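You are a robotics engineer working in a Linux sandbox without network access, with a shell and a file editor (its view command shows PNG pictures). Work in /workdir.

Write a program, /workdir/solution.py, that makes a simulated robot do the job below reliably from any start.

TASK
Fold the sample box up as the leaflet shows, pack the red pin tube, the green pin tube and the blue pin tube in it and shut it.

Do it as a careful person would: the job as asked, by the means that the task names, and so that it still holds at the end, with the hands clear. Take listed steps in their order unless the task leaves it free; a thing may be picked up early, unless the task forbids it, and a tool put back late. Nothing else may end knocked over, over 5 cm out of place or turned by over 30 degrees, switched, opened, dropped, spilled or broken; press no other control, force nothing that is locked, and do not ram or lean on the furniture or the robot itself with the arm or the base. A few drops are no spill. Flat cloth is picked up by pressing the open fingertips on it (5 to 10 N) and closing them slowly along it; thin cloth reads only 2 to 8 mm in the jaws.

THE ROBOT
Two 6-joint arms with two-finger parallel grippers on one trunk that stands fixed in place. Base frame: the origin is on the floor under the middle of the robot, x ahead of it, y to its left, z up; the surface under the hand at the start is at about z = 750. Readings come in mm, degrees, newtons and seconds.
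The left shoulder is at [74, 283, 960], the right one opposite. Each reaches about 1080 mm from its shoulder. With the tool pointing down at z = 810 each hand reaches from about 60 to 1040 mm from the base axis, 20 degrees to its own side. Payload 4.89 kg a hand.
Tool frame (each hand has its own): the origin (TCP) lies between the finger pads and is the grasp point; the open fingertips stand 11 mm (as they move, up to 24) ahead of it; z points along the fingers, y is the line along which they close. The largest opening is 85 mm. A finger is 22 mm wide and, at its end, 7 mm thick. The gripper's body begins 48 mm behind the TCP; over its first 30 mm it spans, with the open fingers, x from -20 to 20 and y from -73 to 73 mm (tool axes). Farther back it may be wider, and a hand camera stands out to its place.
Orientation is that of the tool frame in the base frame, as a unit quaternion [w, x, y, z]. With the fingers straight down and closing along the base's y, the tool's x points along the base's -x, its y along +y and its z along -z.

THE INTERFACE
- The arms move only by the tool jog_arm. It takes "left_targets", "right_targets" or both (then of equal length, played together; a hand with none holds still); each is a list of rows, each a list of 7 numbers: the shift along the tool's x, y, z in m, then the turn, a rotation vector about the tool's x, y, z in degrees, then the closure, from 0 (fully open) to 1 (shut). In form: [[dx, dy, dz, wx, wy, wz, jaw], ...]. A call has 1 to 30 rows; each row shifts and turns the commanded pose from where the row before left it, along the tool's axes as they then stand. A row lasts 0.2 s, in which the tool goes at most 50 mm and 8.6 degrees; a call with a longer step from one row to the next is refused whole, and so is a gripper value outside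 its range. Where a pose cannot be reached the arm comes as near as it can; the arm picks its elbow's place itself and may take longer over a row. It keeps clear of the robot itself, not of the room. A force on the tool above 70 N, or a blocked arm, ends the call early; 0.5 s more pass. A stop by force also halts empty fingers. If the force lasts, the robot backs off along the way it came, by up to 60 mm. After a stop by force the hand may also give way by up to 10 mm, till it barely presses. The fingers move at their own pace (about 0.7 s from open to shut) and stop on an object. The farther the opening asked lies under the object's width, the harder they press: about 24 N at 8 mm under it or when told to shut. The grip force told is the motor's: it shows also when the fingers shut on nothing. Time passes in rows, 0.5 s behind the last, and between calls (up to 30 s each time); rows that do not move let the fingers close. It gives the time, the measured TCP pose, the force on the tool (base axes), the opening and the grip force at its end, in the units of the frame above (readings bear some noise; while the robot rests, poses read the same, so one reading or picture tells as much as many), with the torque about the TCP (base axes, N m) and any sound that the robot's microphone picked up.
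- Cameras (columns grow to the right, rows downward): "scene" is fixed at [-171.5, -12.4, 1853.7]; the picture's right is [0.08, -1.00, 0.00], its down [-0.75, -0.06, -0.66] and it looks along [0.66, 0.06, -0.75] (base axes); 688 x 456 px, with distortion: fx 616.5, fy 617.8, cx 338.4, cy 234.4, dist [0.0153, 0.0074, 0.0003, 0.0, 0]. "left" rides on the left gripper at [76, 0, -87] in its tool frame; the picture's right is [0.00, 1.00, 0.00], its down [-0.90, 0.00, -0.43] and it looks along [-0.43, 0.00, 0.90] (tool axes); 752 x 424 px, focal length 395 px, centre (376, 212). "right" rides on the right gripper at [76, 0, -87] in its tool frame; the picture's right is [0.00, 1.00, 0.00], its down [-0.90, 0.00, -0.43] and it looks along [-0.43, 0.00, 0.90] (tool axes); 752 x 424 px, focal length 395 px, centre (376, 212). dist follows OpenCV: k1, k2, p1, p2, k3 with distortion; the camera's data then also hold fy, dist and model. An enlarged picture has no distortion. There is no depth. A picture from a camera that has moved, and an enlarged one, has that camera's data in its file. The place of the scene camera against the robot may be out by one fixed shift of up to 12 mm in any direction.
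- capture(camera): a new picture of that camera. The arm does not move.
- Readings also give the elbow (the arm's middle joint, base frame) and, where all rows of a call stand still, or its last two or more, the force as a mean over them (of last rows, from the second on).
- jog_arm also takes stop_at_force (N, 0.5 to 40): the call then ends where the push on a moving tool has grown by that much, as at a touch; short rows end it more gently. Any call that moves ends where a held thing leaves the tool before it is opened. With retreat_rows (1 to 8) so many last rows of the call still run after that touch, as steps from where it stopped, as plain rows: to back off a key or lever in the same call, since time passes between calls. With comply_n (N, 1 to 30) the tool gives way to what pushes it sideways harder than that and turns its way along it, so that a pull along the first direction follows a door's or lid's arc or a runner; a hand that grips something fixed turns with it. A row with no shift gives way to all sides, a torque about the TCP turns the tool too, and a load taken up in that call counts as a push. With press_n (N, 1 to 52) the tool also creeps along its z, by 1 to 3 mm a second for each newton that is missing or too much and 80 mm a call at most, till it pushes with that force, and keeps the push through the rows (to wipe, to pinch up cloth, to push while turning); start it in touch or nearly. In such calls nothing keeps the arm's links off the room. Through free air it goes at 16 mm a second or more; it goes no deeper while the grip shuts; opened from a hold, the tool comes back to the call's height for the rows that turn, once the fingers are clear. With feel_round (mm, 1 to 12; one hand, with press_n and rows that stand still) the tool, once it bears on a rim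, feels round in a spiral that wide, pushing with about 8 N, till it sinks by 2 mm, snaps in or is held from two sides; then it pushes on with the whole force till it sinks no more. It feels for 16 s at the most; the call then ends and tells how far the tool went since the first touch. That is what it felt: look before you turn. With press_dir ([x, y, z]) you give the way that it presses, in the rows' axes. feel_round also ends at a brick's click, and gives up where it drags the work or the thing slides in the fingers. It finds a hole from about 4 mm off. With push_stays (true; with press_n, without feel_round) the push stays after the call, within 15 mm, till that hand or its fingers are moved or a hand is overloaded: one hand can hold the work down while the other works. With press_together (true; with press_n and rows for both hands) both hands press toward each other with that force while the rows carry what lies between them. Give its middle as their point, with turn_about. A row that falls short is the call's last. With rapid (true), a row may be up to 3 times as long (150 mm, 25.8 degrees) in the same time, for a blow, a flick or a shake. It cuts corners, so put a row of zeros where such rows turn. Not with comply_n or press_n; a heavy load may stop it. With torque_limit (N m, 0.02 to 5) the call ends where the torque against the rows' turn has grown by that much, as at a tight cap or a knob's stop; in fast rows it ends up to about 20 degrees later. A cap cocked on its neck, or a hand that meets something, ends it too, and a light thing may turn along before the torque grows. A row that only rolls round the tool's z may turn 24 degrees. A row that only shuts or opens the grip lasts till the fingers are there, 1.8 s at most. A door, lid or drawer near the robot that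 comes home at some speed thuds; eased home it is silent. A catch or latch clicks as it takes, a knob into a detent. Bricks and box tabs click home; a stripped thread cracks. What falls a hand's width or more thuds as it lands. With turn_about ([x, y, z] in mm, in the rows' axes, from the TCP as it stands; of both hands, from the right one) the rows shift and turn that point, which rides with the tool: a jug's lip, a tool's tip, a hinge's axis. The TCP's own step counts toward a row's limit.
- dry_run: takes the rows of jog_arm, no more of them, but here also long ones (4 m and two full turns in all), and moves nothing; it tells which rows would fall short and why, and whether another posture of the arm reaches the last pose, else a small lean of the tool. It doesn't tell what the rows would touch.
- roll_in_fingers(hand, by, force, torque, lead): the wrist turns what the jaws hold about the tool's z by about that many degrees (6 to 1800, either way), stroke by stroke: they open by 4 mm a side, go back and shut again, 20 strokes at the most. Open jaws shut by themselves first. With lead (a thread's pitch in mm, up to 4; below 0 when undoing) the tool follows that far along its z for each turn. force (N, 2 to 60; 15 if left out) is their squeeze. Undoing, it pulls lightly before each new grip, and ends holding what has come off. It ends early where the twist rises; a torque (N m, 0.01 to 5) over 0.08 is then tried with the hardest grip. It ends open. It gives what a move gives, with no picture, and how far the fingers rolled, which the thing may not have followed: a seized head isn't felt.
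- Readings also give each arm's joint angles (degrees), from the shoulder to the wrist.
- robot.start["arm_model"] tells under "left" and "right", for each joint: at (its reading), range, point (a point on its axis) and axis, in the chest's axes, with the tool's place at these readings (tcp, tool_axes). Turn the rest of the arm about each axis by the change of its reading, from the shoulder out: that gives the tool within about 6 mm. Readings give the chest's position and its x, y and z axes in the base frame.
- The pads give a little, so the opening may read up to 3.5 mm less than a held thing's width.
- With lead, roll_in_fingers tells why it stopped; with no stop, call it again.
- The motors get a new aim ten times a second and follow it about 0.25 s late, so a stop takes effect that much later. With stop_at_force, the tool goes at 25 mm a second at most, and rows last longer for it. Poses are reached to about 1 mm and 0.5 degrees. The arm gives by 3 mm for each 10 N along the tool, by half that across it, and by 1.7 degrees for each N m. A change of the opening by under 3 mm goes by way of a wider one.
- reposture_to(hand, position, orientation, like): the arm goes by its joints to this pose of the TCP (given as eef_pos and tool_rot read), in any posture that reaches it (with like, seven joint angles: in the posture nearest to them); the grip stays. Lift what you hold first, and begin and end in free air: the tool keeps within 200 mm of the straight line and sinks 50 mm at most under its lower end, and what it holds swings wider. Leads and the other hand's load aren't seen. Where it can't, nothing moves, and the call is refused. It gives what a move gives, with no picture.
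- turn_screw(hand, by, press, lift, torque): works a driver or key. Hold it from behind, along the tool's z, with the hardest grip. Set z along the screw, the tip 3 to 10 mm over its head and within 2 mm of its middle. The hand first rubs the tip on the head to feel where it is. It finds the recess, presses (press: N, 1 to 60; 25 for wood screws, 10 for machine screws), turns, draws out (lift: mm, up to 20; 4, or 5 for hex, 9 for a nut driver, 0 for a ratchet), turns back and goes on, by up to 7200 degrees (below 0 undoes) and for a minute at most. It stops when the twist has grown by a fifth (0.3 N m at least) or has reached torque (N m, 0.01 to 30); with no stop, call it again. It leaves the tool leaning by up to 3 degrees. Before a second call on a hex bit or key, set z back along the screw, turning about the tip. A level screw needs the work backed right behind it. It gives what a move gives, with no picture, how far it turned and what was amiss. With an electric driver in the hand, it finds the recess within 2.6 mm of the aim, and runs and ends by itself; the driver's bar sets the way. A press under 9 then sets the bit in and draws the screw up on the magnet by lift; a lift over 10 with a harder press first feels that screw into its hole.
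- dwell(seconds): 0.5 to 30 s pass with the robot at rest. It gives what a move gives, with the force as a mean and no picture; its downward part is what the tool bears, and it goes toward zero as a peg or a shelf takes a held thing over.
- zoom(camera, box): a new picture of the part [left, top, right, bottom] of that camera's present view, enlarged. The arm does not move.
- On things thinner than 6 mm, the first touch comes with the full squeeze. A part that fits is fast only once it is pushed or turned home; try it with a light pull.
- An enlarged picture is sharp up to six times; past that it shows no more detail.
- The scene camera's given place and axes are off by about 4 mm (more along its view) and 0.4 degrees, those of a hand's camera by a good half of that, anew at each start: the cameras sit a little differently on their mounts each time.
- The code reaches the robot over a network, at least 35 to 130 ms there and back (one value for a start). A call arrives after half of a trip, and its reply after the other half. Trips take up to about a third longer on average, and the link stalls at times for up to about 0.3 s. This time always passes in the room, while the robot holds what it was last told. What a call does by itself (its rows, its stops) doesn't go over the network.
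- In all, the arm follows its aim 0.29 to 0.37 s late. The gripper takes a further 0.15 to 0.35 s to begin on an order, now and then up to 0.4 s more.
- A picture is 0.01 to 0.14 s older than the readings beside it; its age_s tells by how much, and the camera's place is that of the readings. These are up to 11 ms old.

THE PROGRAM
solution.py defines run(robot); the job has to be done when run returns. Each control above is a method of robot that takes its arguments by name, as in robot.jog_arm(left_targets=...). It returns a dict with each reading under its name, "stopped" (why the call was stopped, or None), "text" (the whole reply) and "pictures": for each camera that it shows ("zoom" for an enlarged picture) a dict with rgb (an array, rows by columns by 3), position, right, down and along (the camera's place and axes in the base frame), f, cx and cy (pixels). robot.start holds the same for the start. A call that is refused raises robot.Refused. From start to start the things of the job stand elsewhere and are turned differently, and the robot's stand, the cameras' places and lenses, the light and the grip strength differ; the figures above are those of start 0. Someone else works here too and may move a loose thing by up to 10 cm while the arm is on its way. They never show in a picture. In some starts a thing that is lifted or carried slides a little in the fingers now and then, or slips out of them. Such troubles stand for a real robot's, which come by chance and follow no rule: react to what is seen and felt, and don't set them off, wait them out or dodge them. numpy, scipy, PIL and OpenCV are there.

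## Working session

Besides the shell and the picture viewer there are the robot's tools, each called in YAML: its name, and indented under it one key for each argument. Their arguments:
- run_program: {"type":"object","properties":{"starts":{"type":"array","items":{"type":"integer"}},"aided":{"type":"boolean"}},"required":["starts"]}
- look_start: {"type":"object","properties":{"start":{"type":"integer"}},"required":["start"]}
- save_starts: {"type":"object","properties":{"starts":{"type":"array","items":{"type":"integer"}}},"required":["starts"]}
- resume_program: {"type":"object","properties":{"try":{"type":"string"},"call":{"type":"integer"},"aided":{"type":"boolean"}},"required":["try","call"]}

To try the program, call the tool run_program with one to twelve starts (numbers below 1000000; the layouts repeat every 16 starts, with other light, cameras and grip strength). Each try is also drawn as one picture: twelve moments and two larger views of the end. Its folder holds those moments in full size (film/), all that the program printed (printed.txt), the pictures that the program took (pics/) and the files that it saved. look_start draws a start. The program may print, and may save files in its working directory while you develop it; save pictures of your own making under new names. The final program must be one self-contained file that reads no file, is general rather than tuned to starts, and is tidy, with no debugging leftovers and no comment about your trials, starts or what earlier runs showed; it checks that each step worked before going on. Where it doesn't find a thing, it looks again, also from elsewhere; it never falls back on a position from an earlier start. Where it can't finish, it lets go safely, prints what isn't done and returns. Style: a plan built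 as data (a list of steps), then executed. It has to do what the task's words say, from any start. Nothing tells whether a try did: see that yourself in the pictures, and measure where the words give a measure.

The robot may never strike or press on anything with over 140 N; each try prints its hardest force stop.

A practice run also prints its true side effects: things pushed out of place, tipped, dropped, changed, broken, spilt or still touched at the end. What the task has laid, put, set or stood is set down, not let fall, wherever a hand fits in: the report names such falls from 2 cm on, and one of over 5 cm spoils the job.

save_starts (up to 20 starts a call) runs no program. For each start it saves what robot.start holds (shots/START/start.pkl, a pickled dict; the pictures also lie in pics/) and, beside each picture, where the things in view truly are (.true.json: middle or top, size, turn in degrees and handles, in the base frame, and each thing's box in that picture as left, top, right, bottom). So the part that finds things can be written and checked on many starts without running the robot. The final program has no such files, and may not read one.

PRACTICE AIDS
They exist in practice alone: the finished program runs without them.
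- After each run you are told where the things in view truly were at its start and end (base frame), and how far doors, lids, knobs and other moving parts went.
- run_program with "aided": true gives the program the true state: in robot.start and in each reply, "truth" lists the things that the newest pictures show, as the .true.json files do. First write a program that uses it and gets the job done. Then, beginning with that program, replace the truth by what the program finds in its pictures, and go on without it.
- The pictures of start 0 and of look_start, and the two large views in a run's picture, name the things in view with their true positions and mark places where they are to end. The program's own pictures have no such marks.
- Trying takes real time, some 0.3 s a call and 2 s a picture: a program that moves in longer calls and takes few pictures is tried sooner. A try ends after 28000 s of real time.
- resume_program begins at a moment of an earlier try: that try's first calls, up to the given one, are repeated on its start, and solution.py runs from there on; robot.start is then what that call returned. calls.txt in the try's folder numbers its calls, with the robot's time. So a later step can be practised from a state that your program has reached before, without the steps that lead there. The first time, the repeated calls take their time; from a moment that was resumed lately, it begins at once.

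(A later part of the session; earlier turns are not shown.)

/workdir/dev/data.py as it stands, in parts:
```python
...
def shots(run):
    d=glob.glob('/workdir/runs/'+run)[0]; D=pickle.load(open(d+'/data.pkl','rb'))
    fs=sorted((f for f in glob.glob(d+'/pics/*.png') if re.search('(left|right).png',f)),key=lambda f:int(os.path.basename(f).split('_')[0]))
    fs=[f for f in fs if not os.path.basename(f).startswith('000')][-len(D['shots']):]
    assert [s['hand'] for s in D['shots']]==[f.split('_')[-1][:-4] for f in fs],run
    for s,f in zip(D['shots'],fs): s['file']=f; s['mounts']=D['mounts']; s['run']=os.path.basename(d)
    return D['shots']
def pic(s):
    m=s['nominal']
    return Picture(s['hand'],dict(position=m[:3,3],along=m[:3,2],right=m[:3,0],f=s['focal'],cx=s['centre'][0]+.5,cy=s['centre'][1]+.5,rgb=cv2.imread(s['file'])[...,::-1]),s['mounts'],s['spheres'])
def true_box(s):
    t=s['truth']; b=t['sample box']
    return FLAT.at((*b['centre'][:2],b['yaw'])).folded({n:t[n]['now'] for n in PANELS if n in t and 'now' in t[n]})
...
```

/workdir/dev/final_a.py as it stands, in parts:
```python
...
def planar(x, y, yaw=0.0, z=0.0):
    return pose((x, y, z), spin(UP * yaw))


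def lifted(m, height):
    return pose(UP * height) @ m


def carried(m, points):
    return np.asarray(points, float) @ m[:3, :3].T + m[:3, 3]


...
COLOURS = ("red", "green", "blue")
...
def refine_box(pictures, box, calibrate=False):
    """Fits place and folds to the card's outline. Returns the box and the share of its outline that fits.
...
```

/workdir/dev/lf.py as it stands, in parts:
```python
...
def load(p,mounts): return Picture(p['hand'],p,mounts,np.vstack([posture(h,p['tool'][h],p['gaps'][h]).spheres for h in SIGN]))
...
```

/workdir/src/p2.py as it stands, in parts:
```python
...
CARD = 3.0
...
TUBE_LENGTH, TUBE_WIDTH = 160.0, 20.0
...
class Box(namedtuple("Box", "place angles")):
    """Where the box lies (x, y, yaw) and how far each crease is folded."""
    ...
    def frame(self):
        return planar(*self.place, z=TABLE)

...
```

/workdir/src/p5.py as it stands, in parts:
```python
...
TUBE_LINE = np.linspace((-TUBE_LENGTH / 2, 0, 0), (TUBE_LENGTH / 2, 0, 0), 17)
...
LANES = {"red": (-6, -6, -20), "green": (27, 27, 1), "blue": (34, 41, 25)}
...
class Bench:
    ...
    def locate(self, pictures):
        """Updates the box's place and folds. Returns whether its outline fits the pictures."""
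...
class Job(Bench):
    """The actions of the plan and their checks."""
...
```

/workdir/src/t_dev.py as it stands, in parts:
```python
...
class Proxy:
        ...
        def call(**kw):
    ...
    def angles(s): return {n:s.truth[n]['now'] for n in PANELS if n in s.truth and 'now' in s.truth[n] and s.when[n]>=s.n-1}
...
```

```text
truly, at the start (base frame, mm): sample box middle [774.0, 191.0, 751.0], turned -92.0 degrees; red pin tube middle [644.0, -185.0, 760.0], turned -102.0 degrees; sample box inside top [776.0, 191.0, 753.0], turned -92.0 degrees; green pin tube middle [721.0, -77.0, 760.0], turned -87.0 degrees; blue pin tube middle [833.0, -149.0, 760.0], turned 14.0 degrees; sample box left front ear middle [701.0, 309.0, 751.0], turned to 0.0 degrees (shut 90.0, open 0.0); sample box inner wall middle [654.0, 195.0, 751.0], turned to 0.0 degrees (shut 90.0, open 0.0); sample box wall top middle [676.0, 194.0, 751.0], turned to -0.0 degrees (shut 90.0, open 0.0); sample box front wall middle [698.0, 194.0, 751.0], turned to -0.0 degrees (shut 90.0, open 0.0); sample box left side middle [778.0, 307.0, 751.0], turned to 0.0 degrees (shut 90.0, open 0.0); sample box left back ear middle [853.0, 304.0, 751.0], turned to 0.0 degrees (shut 90.0, open 0.0); sample box right front ear middle [693.0, 78.0, 751.0], turned to 0.0 degrees (shut 90.0, open 0.0); sample box back wall middle [850.0, 189.0, 751.0], turned to -0.0 degrees (shut 90.0, open 0.0); sample box right side middle [770.0, 76.0, 751.0], turned to 0.0 degrees (shut 90.0, open 0.0); sample box left lid wing middle [926.0, 292.0, 751.0], turned to 0.0 degrees (shut 90.0, open 0.0)
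truly, at the end (base frame, mm): sample box middle [697.0, -34.0, 751.0], turned 0.0 degrees; sample box inside top [697.0, -33.0, 753.0], turned 0.0 degrees
truly, parts that move: sample box left front ear turns from 90 (shut) to 0 (open) degrees: 0 at the start, -20 to 150.4 on the way, 89.5 at the end; sample box inner wall turns from 90 (shut) to 0 (open) degrees: 0 at the start, 0 to 123.9 on the way, 103.3 at the end; sample box wall top turns from 90 (shut) to 0 (open) degrees: -0 at the start, -0 to 79.9 on the way, 75.3 at the end; sample box front wall turns from 90 (shut) to 0 (open) degrees: -0 at the start, -0.1 to 90.8 on the way, 89.4 at the end; sample box left side turns from 90 (shut) to 0 (open) degrees: 0 at the start, 0 to 142.9 on the way, 89.5 at the end; sample box left back ear turns from 90 (shut) to 0 (open) degrees: 0 at the start, -20 to 167 on the way, 89.8 at the end; sample box right front ear turns from 90 (shut) to 0 (open) degrees: 0 at the start, -25.9 to 151 on the way, 89.5 at the end; sample box back wall turns from 90 (shut) to 0 (open) degrees: -0 at the start, -0.2 to 90.8 on the way, 86.9 at the end
done: find the blank, the leaflet and the tubes
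done: feel how far the table reaches
done: fold up the first side
done: fold up the second side
done: fold in the right front ear
done: fold in the right back ear
done: fold in the left front ear
done: fold in the left back ear
done: straighten the left side
done: straighten the right side
done: stand the front wall up
done: roll the front wall over the ears and lock its tabs
done: pack the red pin tube
done: push the red pin tube to the front
done: pack the green pin tube
done: push the green pin tube to the front
done: pack the blue pin tube
done: push the blue pin tube to the front
done: push in the right back ear
done: push in the left back ear
done: fold up the left wing
done: fold up the right wing
done: fold up the flap
done: raise the back wall and the lid
done: shut the lid with its wings and flap inside

start 115: the program ran to its end; ended at 1594 s after 785 calls; force stops 0; side effects: none; picture: runs/063_start115/film.png
truly, at the start (base frame, mm): sample box middle [769.0, 234.0, 751.0], turned 62.0 degrees; red pin tube middle [628.0, -8.0, 760.0], turned 48.0 degrees; sample box inside top [767.0, 235.0, 753.0], turned 62.0 degrees; green pin tube middle [490.0, -59.0, 760.0], turned -59.0 degrees; blue pin tube middle [438.0, 95.0, 760.0], turned -150.0 degrees; sample box lid flap middle [582.0, 335.0, 751.0], turned to -0.0 degrees (shut 90.0, open 0.0); sample box lid middle [640.0, 304.0, 751.0], turned to -0.0 degrees (shut 90.0, open 0.0); leaflet middle [827.0, -80.0, 883.0], turned -139.0 degrees; sample box right lid wing middle [689.0, 398.0, 751.0], turned to 0.0 degrees (shut 90.0, open 0.0); sample box left lid wing middle [588.0, 212.0, 751.0], turned to 0.0 degrees (shut 90.0, open 0.0); sample box back wall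 middle [702.0, 270.0, 751.0], turned to -0.0 degrees (shut 90.0, open 0.0); sample box right back ear middle [758.0, 371.0, 751.0], turned to 0.0 degrees (shut 90.0, open 0.0); sample box left back ear middle [648.0, 168.0, 751.0], turned to 0.0 degrees (shut 90.0, open 0.0); sample box right side middle [824.0, 335.0, 751.0], turned to 0.0 degrees (shut 90.0, open 0.0); sample box left side middle [714.0, 132.0, 751.0], turned to 0.0 degrees (shut 90.0, open 0.0); sample box left front ear middle [781.0, 96.0, 751.0], turned to 0.0 degrees (shut 90.0, open 0.0)
truly, at the end (base frame, mm): sample box inside top [549.0, 112.0, 753.0], turned -49.0 degrees; sample box left lid wing middle [492.0, 184.0, 774.0], turned to 92.9 degrees (shut 90.0, open 0.0); sample box left side middle [484.0, 184.0, 771.0], turned to 89.5 degrees (shut 90.0, open 0.0); sample box lid middle [553.0, 116.0, 788.0], turned to 95.0 degrees (shut 90.0, open 0.0); sample box back wall middle [591.0, 149.0, 771.0], turned to 86.9 degrees (shut 90.0, open 0.0); sample box wall top middle [507.0, 76.0, 790.0], turned to 84.5 degrees (shut 90.0, open 0.0)
truly, parts that move: sample box lid flap turns from 90 (shut) to 0 (open) degrees: -0 at the start, -0 to 114.9 on the way, 84.3 at the end; sample box lid turns from 90 (shut) to 0 (open) degrees: -0 at the start, -0.1 to 95 on the way, 95 at the end; sample box right lid wing turns from 90 (shut) to 0 (open) degrees: 0 at the start, 0 to 170.2 on the way, 94.4 at the end; sample box left lid wing turns from 90 (shut) to 0 (open) degrees: 0 at the start, 0 to 169.4 on the way, 92.9 at the end; sample box back wall turns from 90 (shut) to 0 (open) degrees: -0 at the start, -0.2 to 90.8 on the way, 86.9 at the end; sample box right back ear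 turns from 90 (shut) to 0 (open) degrees: 0 at the start, -14.8 to 167.7 on the way, 90.1 at the end; sample box left back ear turns from 90 (shut) to 0 (open) degrees: 0 at the start, -26.6 to 170 on the way, 90.2 at the end; sample box right side turns from 90 (shut) to 0 (open) degrees: 0 at the start, 0 to 141.2 on the way, 89.5 at the end
done: find the blank, the leaflet and the tubes
done: feel how far the table reaches
done: fold up the first side
done: fold up the second side
done: fold in the right front ear
done: fold in the right back ear
done: fold in the left front ear
done: fold in the left back ear
done: straighten the left side
done: straighten the right side
done: stand the front wall up
done: roll the front wall over the ears and lock its tabs
done: pack the red pin tube
done: push the red pin tube to the front
done: pack the green pin tube
done: push the green pin tube to the front
done: pack the blue pin tube
done: push the blue pin tube to the front
done: push in the right back ear
done: push in the left back ear
done: fold up the left wing
done: fold up the right wing
done: fold up the flap
done: raise the back wall and the lid
done: shut the lid with its wings and flap inside

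start 116: the program ran to its end; ended at 1583 s after 782 calls; force stops 0; side effects: none; picture: runs/063_start116/film.png
truly, at the start (base frame, mm): sample box middle [830.0, 74.0, 751.0], turned 42.0 degrees; red pin tube middle [544.0, -13.0, 760.0], turned -76.0 degrees; sample box inside top [829.0, 75.0, 753.0], turned 42.0 degrees; green pin tube middle [695.0, -208.0, 760.0], turned 88.0 degrees; blue pin tube middle [659.0, -96.0, 760.0], turned -127.0 degrees; sample box lid flap middle [688.0, 232.0, 751.0], turned to 0.0 degrees (shut 90.0, open 0.0); sample box lid middle [732.0, 182.0, 751.0], turned to -0.0 degrees (shut 90.0, open 0.0); sample box left lid wing middle [652.0, 113.0, 751.0], turned to 0.0 degrees (shut 90.0, open 0.0); sample box right lid wing middle [809.0, 255.0, 751.0], turned to 0.0 degrees (shut 90.0, open 0.0); sample box back wall middle [779.0, 130.0, 751.0], turned to -0.0 degrees (shut 90.0, open 0.0); sample box left back ear middle [694.0, 52.0, 751.0], turned to 0.0 degrees (shut 90.0, open 0.0); sample box right back ear middle [866.0, 206.0, 751.0], turned to 0.0 degrees (shut 90.0, open 0.0)
truly, at the end (base frame, mm): sample box middle [622.0, -57.0, 751.0], turned -45.0 degrees; sample box inside top [624.0, -55.0, 753.0], turned -45.0 degrees; sample box wall top middle [584.0, -94.0, 790.0], turned to 81.2 degrees (shut 90.0, open 0.0)
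truly, parts that move: sample box lid flap turns from 90 (shut) to 0 (open) degrees: 0 at the start, 0 to 107.2 on the way, 83.4 at the end; sample box lid turns from 90 (shut) to 0 (open) degrees: -0 at the start, -0.2 to 95.9 on the way, 95.9 at the end; sample box left lid wing turns from 90 (shut) to 0 (open) degrees: 0 at the start, 0 to 169.8 on the way, 93.3 at the end; sample box right lid wing turns from 90 (shut) to 0 (open) degrees: 0 at the start, 0 to 170 on the way, 93.4 at the end; sample box back wall turns from 90 (shut) to 0 (open) degrees: -0 at the start, -0.2 to 87.8 on the way, 86.9 at the end; sample box left back ear turns from 90 (shut) to 0 (open) degrees: 0 at the start, -26.1 to 161 on the way, 89.3 at the end; sample box right back ear turns from 90 (shut) to 0 (open) degrees: 0 at the start, -23.9 to 166.8 on the way, 89.3 at the end; sample box left side turns from 90 (shut) to 0 (open) degrees: 0 at the start, 0 to 145.2 on the way, 89.9 at the end
done: find the blank, the leaflet and the tubes
done: feel how far the table reaches
done: fold up the first side
done: fold up the second side
done: fold in the right front ear
done: fold in the right back ear
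done: fold in the left front ear
done: fold in the left back ear
done: straighten the left side
done: straighten the right side
done: stand the front wall up
done: roll the front wall over the ears and lock its tabs
done: pack the red pin tube
done: push the red pin tube to the front
done: pack the green pin tube
done: push the green pin tube to the front
done: pack the blue pin tube
done: push the blue pin tube to the front
done: push in the right back ear
done: push in the left back ear
done: fold up the left wing
done: fold up the right wing
done: fold up the flap
done: raise the back wall and the lid
done: shut the lid with its wings and flap inside

start 117: the program ran to its end; ended at 1430 s after 674 calls; force stops 0; side effects: none; picture: runs/063_start117/film.png
truly, at the start (base frame, mm): sample box middle [696.0, 151.0, 751.0], turned -46.0 degrees; red pin tube middle [465.0, 55.0, 760.0], turned -128.0 degrees; sample box inside top [698.0, 152.0, 753.0], turned -46.0 degrees; green pin tube middle [546.0, -125.0, 760.0], turned 149.0 degrees; blue pin tube middle [572.0, -50.0, 760.0], turned -54.0 degrees; sample box left side middle [616.0, 234.0, 751.0], turned to 0.0 degrees (shut 90.0, open 0.0); sample box left back ear middle [671.0, 286.0, 751.0], turned to 0.0 degrees (shut 90.0, open 0.0); sample box left front ear middle [561.0, 181.0, 751.0], turned to 0.0 degrees (shut 90.0, open 0.0); sample box left lid wing middle [731.0, 330.0, 751.0], turned to 0.0 degrees (shut 90.0, open 0.0); leaflet middle [906.0, -77.0, 883.0], turned -134.0 degrees; sample box back wall middle [751.0, 203.0, 751.0], turned to -0.0 degrees (shut 90.0, open 0.0); sample box front wall middle [642.0, 98.0, 751.0], turned to -0.0 degrees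 (shut 90.0, open 0.0); sample box wall top middle [625.0, 83.0, 751.0], turned to -0.0 degrees (shut 90.0, open 0.0); sample box inner wall middle [610.0, 68.0, 751.0], turned to 0.0 degrees (shut 90.0, open 0.0); sample box right front ear middle [721.0, 14.0, 751.0], turned to 0.0 degrees (shut 90.0, open 0.0); sample box lid middle [802.0, 252.0, 751.0], turned to -0.0 degrees (shut 90.0, open 0.0)
truly, at the end (base frame, mm): sample box middle [575.0, 51.0, 751.0], turned -45.0 degrees; sample box inside top [577.0, 52.0, 753.0], turned -45.0 degrees; sample box left lid wing middle [514.0, 119.0, 774.0], turned to 93.7 degrees (shut 90.0, open 0.0); sample box left side middle [507.0, 119.0, 771.0], turned to 89.5 degrees (shut 90.0, open 0.0)
truly, parts that move: sample box left side turns from 90 (shut) to 0 (open) degrees: 0 at the start, 0 to 146.1 on the way, 89.5 at the end; sample box left back ear turns from 90 (shut) to 0 (open) degrees: 0 at the start, -27.9 to 163.4 on the way, 89.5 at the end; sample box left front ear turns from 90 (shut) to 0 (open) degrees: 0 at the start, -27.9 to 153.6 on the way, 89.5 at the end; sample box left lid wing turns from 90 (shut) to 0 (open) degrees: 0 at the start, 0 to 169.7 on the way, 93.7 at the end; sample box back wall turns from 90 (shut) to 0 (open) degrees: -0 at the start, -0.2 to 90.7 on the way, 86.9 at the end; sample box front wall turns from 90 (shut) to 0 (open) degrees: -0 at the start, -0 to 90.7 on the way, 89.2 at the end; sample box wall top turns from 90 (shut) to 0 (open) degrees: -0 at the start, -0 to 87.7 on the way, 83.9 at the end; sample box inner wall turns from 90 (shut) to 0 (open) degrees: 0 at the start, 0 to 124.5 on the way, 95 at the end
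done: find the blank, the leaflet and the tubes
done: feel how far the table reaches
done: fold up the first side
done: fold up the second side
done: fold in the right front ear
done: fold in the right back ear
done: fold in the left front ear
done: fold in the left back ear
done: straighten the left side
done: straighten the right side
done: stand the front wall up
done: roll the front wall over the ears and lock its tabs
done: pack the red pin tube
done: push the red pin tube to the front
done: pack the green pin tube
done: push the green pin tube to the front
done: pack the blue pin tube
done: push the blue pin tube to the front
done: push in the right back ear
done: push in the left back ear
done: fold up the left wing
done: fold up the right wing
done: fold up the flap
done: raise the back wall and the lid
done: shut the lid with its wings and flap inside

start 118: the program ran to its end; ended at 1555 s after 736 calls; force stops 0; side effects: none; picture: runs/063_start118/film.png
truly, at the start (base frame, mm): sample box middle [774.0, 155.0, 751.0], turned -142.0 degrees; red pin tube middle [482.0, -51.0, 760.0], turned 75.0 degrees; sample box inside top [775.0, 154.0, 753.0], turned -142.0 degrees; green pin tube middle [610.0, -60.0, 760.0], turned -143.0 degrees; blue pin tube middle [736.0, -171.0, 760.0], turned -150.0 degrees; sample box right front ear middle [636.0, 146.0, 751.0], turned to 0.0 degrees (shut 90.0, open 0.0); sample box right lid wing middle [781.0, -27.0, 751.0], turned to 0.0 degrees (shut 90.0, open 0.0); sample box inner wall middle [701.0, 250.0, 751.0], turned to 0.0 degrees (shut 90.0, open 0.0); sample box right back ear middle [728.0, 25.0, 751.0], turned to 0.0 degrees (shut 90.0, open 0.0); sample box right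 side middle [682.0, 85.0, 751.0], turned to 0.0 degrees (shut 90.0, open 0.0); sample box wall top middle [714.0, 233.0, 751.0], turned to -0.0 degrees (shut 90.0, open 0.0); sample box front wall middle [728.0, 215.0, 751.0], turned to -0.0 degrees (shut 90.0, open 0.0); sample box lid flap middle [904.0, -13.0, 751.0], turned to 0.0 degrees (shut 90.0, open 0.0); sample box lid middle [863.0, 39.0, 751.0], turned to -0.0 degrees (shut 90.0, open 0.0); leaflet middle [1028.0, -109.0, 883.0], turned -135.0 degrees
truly, at the end (base frame, mm): sample box middle [608.0, -35.0, 751.0], turned -45.0 degrees; sample box inside top [609.0, -34.0, 753.0], turned -45.0 degrees
truly, parts that move: sample box right front ear turns from 90 (shut) to 0 (open) degrees: 0 at the start, -26 to 152.2 on the way, 89.5 at the end; sample box right lid wing turns from 90 (shut) to 0 (open) degrees: 0 at the start, 0 to 169.8 on the way, 94.3 at the end; sample box inner wall turns from 90 (shut) to 0 (open) degrees: 0 at the start, 0 to 128.9 on the way, 97.7 at the end; sample box right back ear turns from 90 (shut) to 0 (open) degrees: 0 at the start, -26 to 166.2 on the way, 89.3 at the end; sample box right side turns from 90 (shut) to 0 (open) degrees: 0 at the start, 0 to 145.1 on the way, 89.3 at the end; sample box wall top turns from 90 (shut) to 0 (open) degrees: -0 at the start, -0 to 85.6 on the way, 81.1 at the end; sample box front wall turns from 90 (shut) to 0 (open) degrees: -0 at the start, -0 to 90.7 on the way, 89.3 at the end; sample box lid flap turns from 90 (shut) to 0 (open) degrees: 0 at the start, 0 to 111.7 on the way, 84.7 at the end
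done: find the blank, the leaflet and the tubes
done: feel how far the table reaches
done: fold up the first side
done: fold up the second side
done: fold in the right front ear
done: fold in the right back ear
done: fold in the left front ear
done: fold in the left back ear
done: straighten the left side
done: straighten the right side
done: stand the front wall up
done: roll the front wall over the ears and lock its tabs
done: pack the red pin tube
done: push the red pin tube to the front
done: pack the green pin tube
done: push the green pin tube to the front
done: pack the blue pin tube
done: push the blue pin tube to the front
done: push in the right back ear
done: push in the left back ear
done: fold up the left wing
done: fold up the right wing
done: fold up the flap
done: raise the back wall and the lid
done: shut the lid with its wings and flap inside

start 119: the program ran to its end; ended at 1626 s after 774 calls; force stops 0; side effects: none; picture: runs/063_start119/film.png
truly, at the start (base frame, mm): sample box middle [779.0, 189.0, 751.0], turned -141.0 degrees; red pin tube middle [476.0, 39.0, 760.0], turned -165.0 degrees; sample box inside top [780.0, 188.0, 753.0], turned -141.0 degrees; green pin tube middle [583.0, -50.0, 760.0], turned 16.0 degrees; blue pin tube middle [650.0, -162.0, 760.0], turned -142.0 degrees; sample box inner wall middle [704.0, 283.0, 751.0], turned to 0.0 degrees (shut 90.0, open 0.0); sample box wall top middle [718.0, 266.0, 751.0], turned to -0.0 degrees (shut 90.0, open 0.0); sample box left front ear middle [821.0, 321.0, 751.0], turned to 0.0 degrees (shut 90.0, open 0.0); sample box front wall middle [732.0, 249.0, 751.0], turned to -0.0 degrees (shut 90.0, open 0.0); sample box left side middle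 [870.0, 262.0, 751.0], turned to 0.0 degrees (shut 90.0, open 0.0); sample box right front ear middle [641.0, 177.0, 751.0], turned to 0.0 degrees (shut 90.0, open 0.0); sample box right lid wing middle [790.0, 7.0, 751.0], turned to 0.0 degrees (shut 90.0, open 0.0); leaflet middle [993.0, -73.0, 883.0], turned -135.0 degrees; sample box right back ear middle [736.0, 59.0, 751.0], turned to 0.0 degrees (shut 90.0, open 0.0); sample box right side middle [689.0, 117.0, 751.0], turned to 0.0 degrees (shut 90.0, open 0.0); sample box left back ear middle [916.0, 203.0, 751.0], turned to 0.0 degrees (shut 90.0, open 0.0)
truly, at the end (base frame, mm): sample box middle [590.0, 47.0, 751.0], turned -45.0 degrees; sample box inside top [591.0, 49.0, 753.0], turned -45.0 degrees; sample box left lid wing middle [529.0, 115.0, 777.0], turned to 94.0 degrees (shut 90.0, open 0.0); sample box left side middle [522.0, 116.0, 771.0], turned to 89.2 degrees (shut 90.0, open 0.0)
truly, parts that move: sample box inner wall turns from 90 (shut) to 0 (open) degrees: 0 at the start, 0 to 131.2 on the way, 96.7 at the end; sample box wall top turns from 90 (shut) to 0 (open) degrees: -0 at the start, -0 to 87.2 on the way, 82.1 at the end; sample box left front ear turns from 90 (shut) to 0 (open) degrees: 0 at the start, -19.5 to 155.2 on the way, 89.5 at the end; sample box front wall turns from 90 (shut) to 0 (open) degrees: -0 at the start, -0 to 90.8 on the way, 89.2 at the end; sample box left side turns from 90 (shut) to 0 (open) degrees: 0 at the start, 0 to 142.7 on the way, 89.2 at the end; sample box right front ear turns from 90 (shut) to 0 (open) degrees: 0 at the start, -22.2 to 152.4 on the way, 89.5 at the end; sample box right lid wing turns from 90 (shut) to 0 (open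) degrees: 0 at the start, 0 to 169.1 on the way, 93.8 at the end; sample box right back ear turns from 90 (shut) to 0 (open) degrees: 0 at the start, -22.2 to 164.2 on the way, 89.2 at the end
done: find the blank, the leaflet and the tubes
done: feel how far the table reaches
done: fold up the first side
done: fold up the second side
done: fold in the right front ear
done: fold in the right back ear
done: fold in the left front ear
done: fold in the left back ear
done: straighten the left side
done: straighten the right side
done: stand the front wall up
done: roll the front wall over the ears and lock its tabs
done: pack the red pin tube
done: push the red pin tube to the front
done: pack the green pin tube
done: push the green pin tube to the front
done: pack the blue pin tube
done: push the blue pin tube to the front
done: push in the right back ear
done: push in the left back ear
done: fold up the left wing
done: fold up the right wing
done: fold up the flap
done: raise the back wall and the lid
done: shut the lid with its wings and flap inside
```

```bash
cd /workdir/dev; ls ../runs/063_start108/pics/*.png | xargs -n1 basename | sort -n | tail -34 | tr '\n' ' '; cat > v9.py <<'E'
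"""v9 RUN x y z half call... : crops round a point"""
import cv2,glob,sys,json,numpy as np
run=sys.argv[1]; P=np.array(sys.argv[2:5],float); half=float(sys.argv[5]); ims=[]
for c in sys.argv[6:]:
    f=glob.glob(f'/workdir/runs/{run}/pics/{int(c):03d}_*.png')[0]; j=json.load(open(f[:-3]+'json')); im=cv2.imread(f)
    d=P-j['position']; z=d@j['along']; u=j['f']*(d@j['right'])/z+j['cx']; v=j['f']*(d@j['down'])/z+j['cy']; sc=300/(j['f']*half/z)
    im=cv2.warpAffine(im,np.array([[sc,0,300-sc*u],[0,sc,225-sc*v]]),(600,450),flags=cv2.INTER_CUBIC); im=(255*(im/255.)**.8).astype(np.uint8)
    ims.append(cv2.putText(im,f.split('/')[-1],(3,14),0,.5,(0,255,255)))
n=2 if len(ims)<5 else 3
while len(ims)%n: ims.append(ims[0]*0)
cv2.imwrite('/workdir/dev/v.png',np.vstack([np.hstack(ims[i:i+n]) for i in range(0,len(ims),n)]))
E
cat ../runs/063_start108/pics/000_left.json | tr -d ' \n' | cut -c1-400
```

```text
626_right.png 635_left.png 636_right.png 649_right.png 654_right.png 663_left.png 664_right.png 680_left.png 681_right.png 698_left.png 699_right.png 715_left.png 716_right.png 724_left.png 746_left.png 747_right.png 755_right.png 775_left.png 776_right.png 786_left.png 805_left.png 806_right.png 813_left.png 833_left.png 834_right.png 842_left.png 860_left.png 861_right.png 868_left.png 887_left.png 888_right.png 894_left.png 913_left.png 914_right.png {"position":[452.4,186.3,1141.6],"right":[-0.0006,1.0,-0.0002],"down":[0.9024,0.0006,0.4309],"along":[0.4309,0.0001,-0.9024],"f":394.7,"cx":376.0,"cy":212.0,"age_s":0.039}
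```

```bash
cd /workdir/dev; python3 v9.py 063_start108 680 -65 770 190 805 806 833 834
```

```text
(no output)
```

View /workdir/dev/v.png

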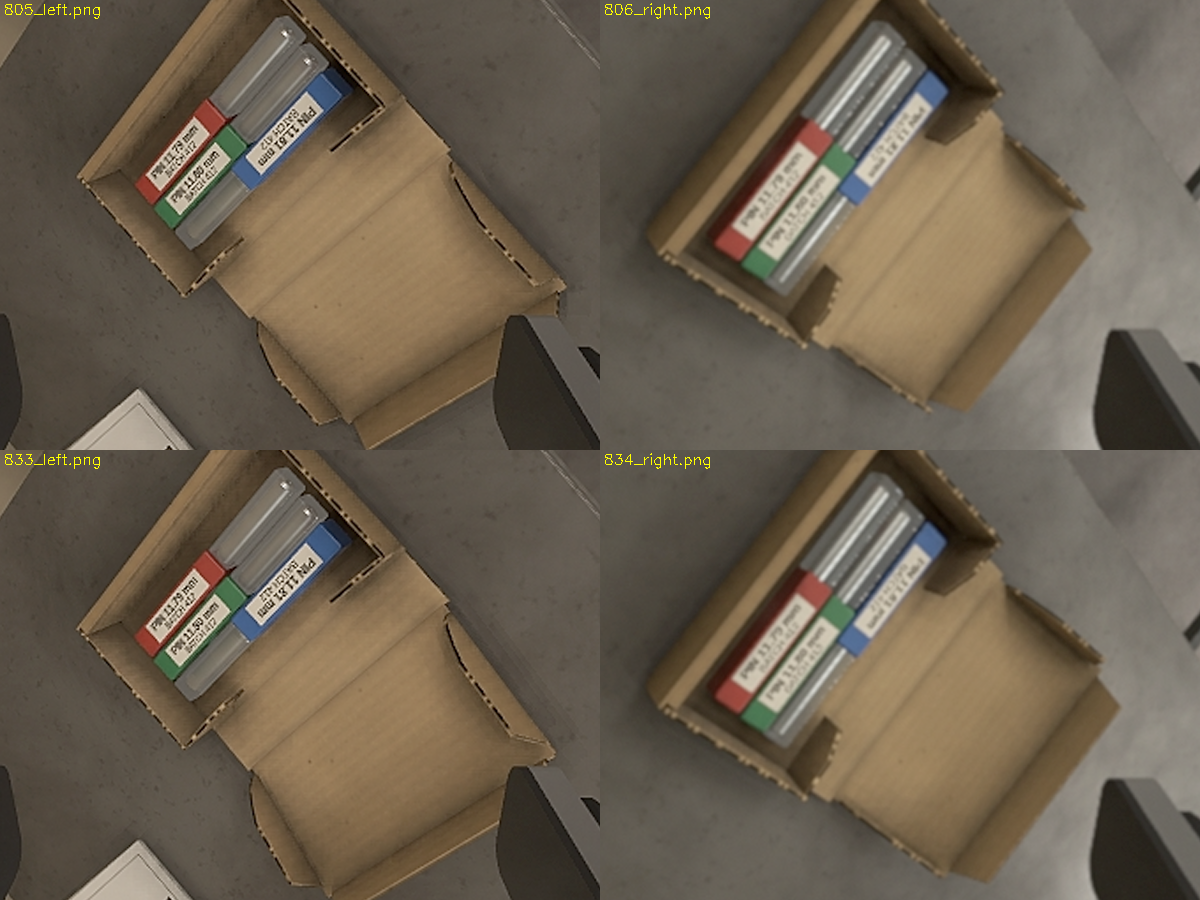

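```bash
cd /workdir/dev; python3 v9.py 063_start108 730 -125 770 80 715 746 775 716 747 776; cp v.png w.png;  python3 v9.py 063_start108 735 10 770 80 663 680 698 664 681 699; python3 -c "
import cv2,numpy as np
cv2.imwrite('v.png',cv2.resize(np.vstack([cv2.imread('v.png'),cv2.imread('w.png')]),None,fx=.62,fy=.62,interpolation=cv2.INTER_AREA))"
```

```text
(no output)
```

View /workdir/dev/v.png

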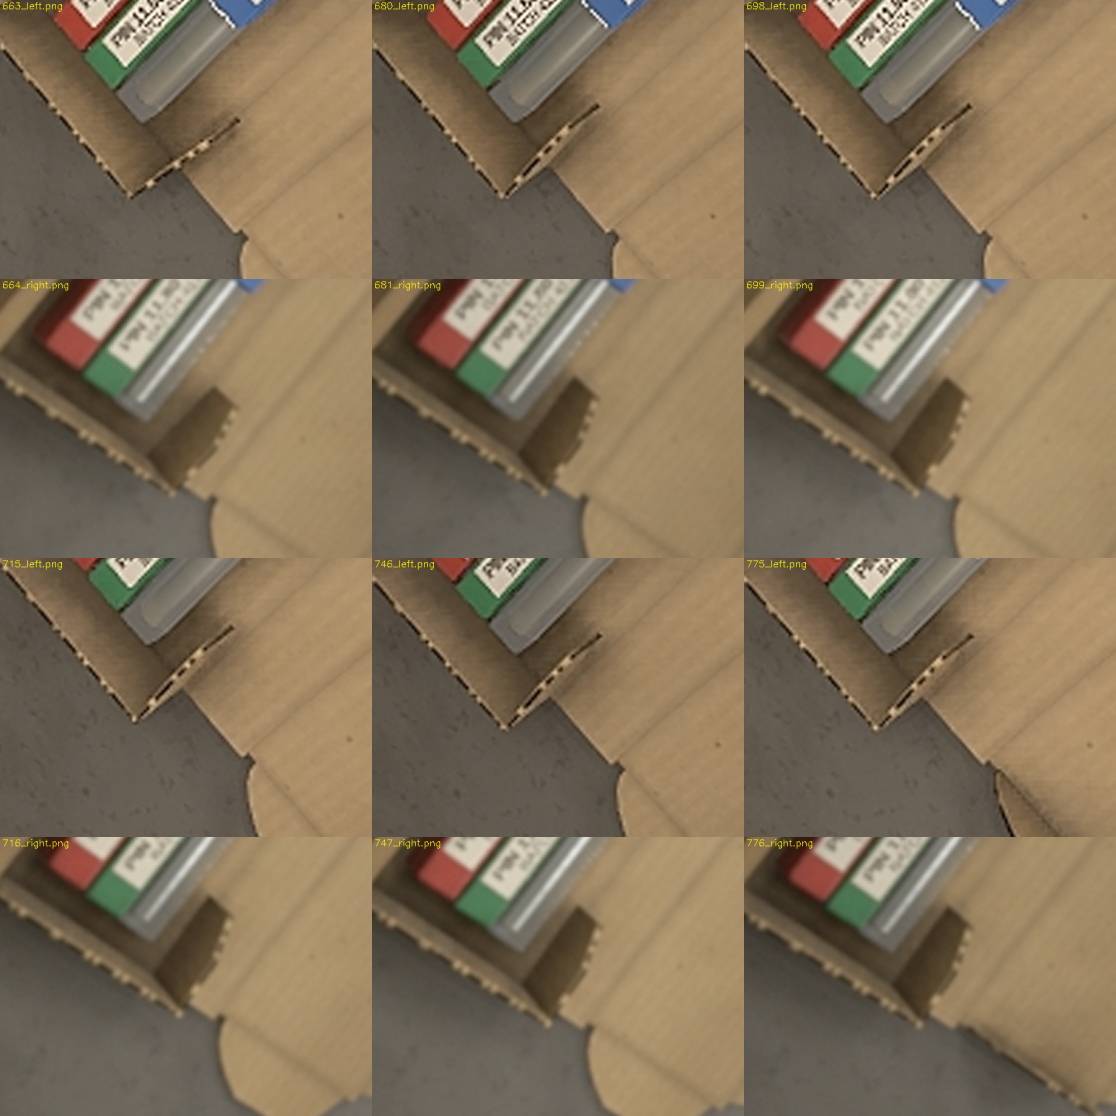

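```bash
cd /workdir/dev; ls ../runs/063_start108/pics/*.png | xargs -n1 basename | sort -n | tail -52 | head -24 | tr '\n' ' '; python3 v9.py 063_start108 700 15 770 130 $(ls ../runs/063_start108/pics/*right.png | xargs -n1 basename | sort -n | sed 's/_.*//' | awk '$1<=654' | tail -7 | sed 2d); python3 -c "
import cv2
cv2.imwrite('v.png',cv2.resize(cv2.imread('v.png'),None,fx=.75,fy=.75,interpolation=cv2.INTER_AREA))"
```

```text
515_right.png 522_left.png 523_right.png 536_right.png 539_right.png 546_left.png 547_right.png 552_right.png 560_right.png 569_right.png 578_left.png 579_right.png 591_right.png 594_right.png 602_left.png 603_right.png 608_right.png 618_right.png 626_right.png 635_left.png 636_right.png 649_right.png 654_right.png 663_left.png 
```

View /workdir/dev/v.png

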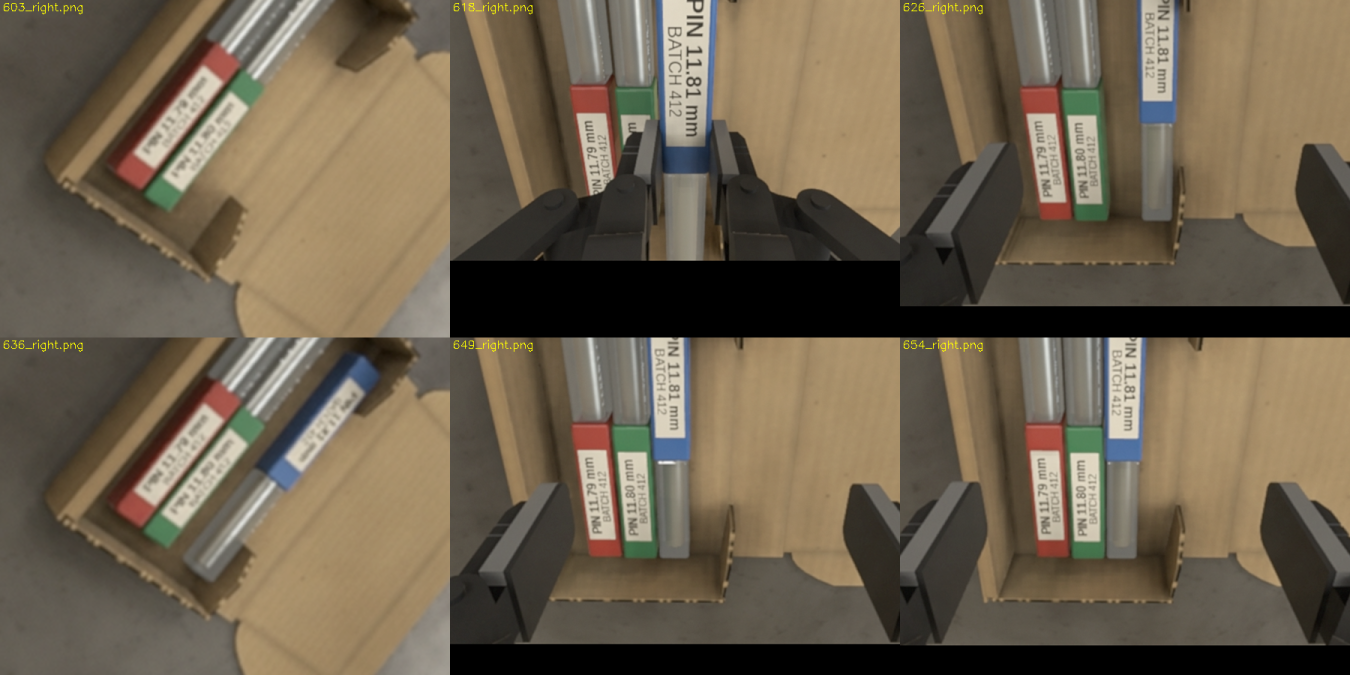

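```bash
cd /workdir/dev; cat > a.py <<'E'
import pickle,glob
for d in sorted(glob.glob('/workdir/runs/060*')):
    S=pickle.load(open(d+'/data.pkl','rb'))['shots']; out=[]; last=None
    for s in S:
        st=s['step']
        if st.startswith(('roll','pack','push','fold up the flap')) and s['why'].startswith('look') and s['hand']=='right':
            t=s['truth']; g=lambda n:(f"{t[n]['now']:.0f}" if n in t else '?')
            k=''.join(w[0] for w in st.split() if w!='the')[:3] if not st.startswith('pack') else 'K'+st.split()[2][0]
            out.append(f"{k}:{g('right back ear')}/{g('left back ear')}")
    print(d[-6:],*out)
E
python3 a.py
```

```text
start0 rfw:93/90 Kr:93/90 Kr:93/90 prp:93/89 prp:93/89 Kg:93/89 Kg:93/89 pgp:93/89 Kb:88/89 pbp:88/89 pir:93/89 pil:93/90 fuf:93/86
start1 rfw:92/95 Kr:92/95 prp:92/95 Kg:92/95 Kg:92/95 pgp:92/95 Kb:92/95 Kb:92/92 pbp:92/92 pir:92/91 pil:92/96 fuf:91/95
tart11 rfw:92/92 Kr:92/92 prp:92/92 Kg:92/92 Kg:92/92 pgp:92/92 Kb:92/92 Kb:89/90 pbp:89/90 pir:89/90 pil:89/92 fuf:89/92
tart14 rfw:90/93 rfw:90/93 Kr:90/93 Kr:90/93 prp:90/93 Kg:90/93 Kg:90/93 pgp:90/93 Kb:90/91 pbp:90/91 pir:90/91 pil:90/93 fuf:90/93 fuf:90/93
start2 rfw:92/91 Kr:92/91 Kr:92/91 prp:92/91 Kg:92/91 Kg:92/91 pgp:92/91 Kb:90/85 pbp:90/89 pbp:90/89 pir:90/89 pil:90/91 fuf:92/91
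start3 rfw:94/91 Kr:94/91 Kr:94/91 prp:94/91 Kg:94/91 pgp:94/91 Kb:94/91 Kb:91/91 pbp:90/91 pbp:90/91 pir:94/91 pil:94/92 fuf:94/91
start4 rfw:94/93 Kr:94/93 Kr:94/93 prp:94/93 Kg:94/93 Kg:94/93 Kg:94/93 pgp:94/93 Kb:85/85 pbp:85/85 pir:95/85 pil:95/85 fuf:95/85 fuf:95/85
start5 rfw:89/93 Kr:89/93 prp:90/93 prp:90/93 Kg:90/93 Kg:90/93 pgp:90/93 Kb:90/93 Kb:87/87 pbp:87/87 pir:90/87 pil:90/93 fuf:90/91
start6 rfw:96/93 Kr:96/93 Kr:96/93 prp:96/93 prp:96/93 prp:96/93 prp:96/93
start7 rfw:91/92 Kr:91/92 prp:91/92 Kg:91/92 Kg:91/92 pgp:91/92 Kb:91/92 Kb:85/83 pbp:85/93 pbp:85/92 pir:91/92 pil:91/93 fuf:91/93
start8 rfw:94/92 Kr:94/92 Kr:94/92 prp:94/92 prp:94/92 Kg:94/92 pgp:94/92 Kb:94/92 Kb:93/92 pbp:93/92 pir:94/92 pil:94/92 fuf:94/92
start9 rfw:93/91 Kr:93/91 prp:93/91 Kg:93/91 Kg:93/91 pgp:93/91 Kb:93/91 Kb:89/90 pbp:89/90 pir:94/90 pil:94/90 fuf:93/90
```

```bash
cd /workdir/dev; cat > v10.py <<'E'
exec(open('data.py').read())
def tube_spheres(m): return np.insert(carried(lifted(m, TUBE_WIDTH / 2), TUBE_LINE), 3, TUBE_WIDTH / 2, axis=1)
for r in sys.argv[1:]:
    S=shots('060_start'+r); out=[]
    for i in range(1,len(S)-1):
        s=S[i]
        if s['why'].startswith('look') and s['hand']=='left' and s['step'].startswith('push in'):
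            name=s['step'][12:]; tb=true_box(S[i+1]); res=[]
            for mask in (0,1):
                box=Box(*s['box']); T=[tube_spheres(box.frame@planar(0,LANES[c][2],z=CARD)) for c in COLOURS]*mask
                ps=[pic({**x,'spheres':np.vstack([x['spheres']]+T)}) for x in S[i:i+2]]
                j=Job.__new__(Job); j.box=box; j.touched={name:92}; ok=j.locate(ps)
                res.append(f"{j.box.angles[name]:.0f}{'' if ok else '!'} e{np.linalg.norm((j.box.place-tb.place)[:2]):.1f} s{refine_box(ps,j.box)[1]:.2f}")
            out.append(f"{name[0]} true {tb.angles[name]:.0f}: "+' -> '.join(res))
    print(r,' | '.join(out),flush=True)
E
(python3 v10.py 0 1 2 3 4 5 & python3 v10.py 7 8 9 11 14; wait)
```

```text
0 r true 93: 98 e1.8 s0.94 -> 98 e1.8 s0.95 | l true 90: 92 e1.6 s0.95 -> 92 e1.5 s0.95
7 r true 91: 94 e1.8 s0.97 -> 94 e1.8 s0.97 | l true 93: 142 e1.9 s0.98 -> 92 e1.8 s0.99
8 r true 94: 94 e1.4 s0.98 -> 94 e1.4 s0.98 | l true 92: 120 e1.7 s0.98 -> 95 e1.7 s0.98
1 r true 92: 90 e1.1 s0.89 -> 90 e1.1 s0.95 | l true 96: 94 e1.5 s0.89 -> 96 e1.5 s0.89
2 r true 90: 93 e2.0 s0.98 -> 93 e2.0 s0.98 | l true 91: 128 e1.9 s0.99 -> 90 e1.9 s0.99
9 r true 94: 96 e1.4 s0.94 -> 96 e1.3 s0.94 | l true 90: 142 e1.6 s0.97 -> 140 e1.4 s0.97
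3 r true 94: 100 e0.9 s0.98 -> 100 e0.9 s0.98 | l true 92: 94 e1.0 s0.97 -> 94 e1.0 s0.97
11 r true 89: 92 e0.6 s0.96 -> 92 e0.6 s0.95 | l true 92: 128 e0.5 s0.95 -> 90 e0.5 s0.95
14 r true 90: 92 e0.5 s0.98 -> 92 e0.5 s0.97 | l true 93: 94 e0.6 s0.97 -> 94 e0.6 s0.97
4 r true 95: 98 e2.8 s0.98 -> 98 e2.7 s0.98 | l true 85: 88 e2.3 s0.98 -> 88 e2.1 s0.98
5 r true 90: 92 e1.0 s0.97 -> 92 e1.0 s0.97 | l true 93: 130 e1.1 s0.97 -> 92 e1.1 s0.98
```

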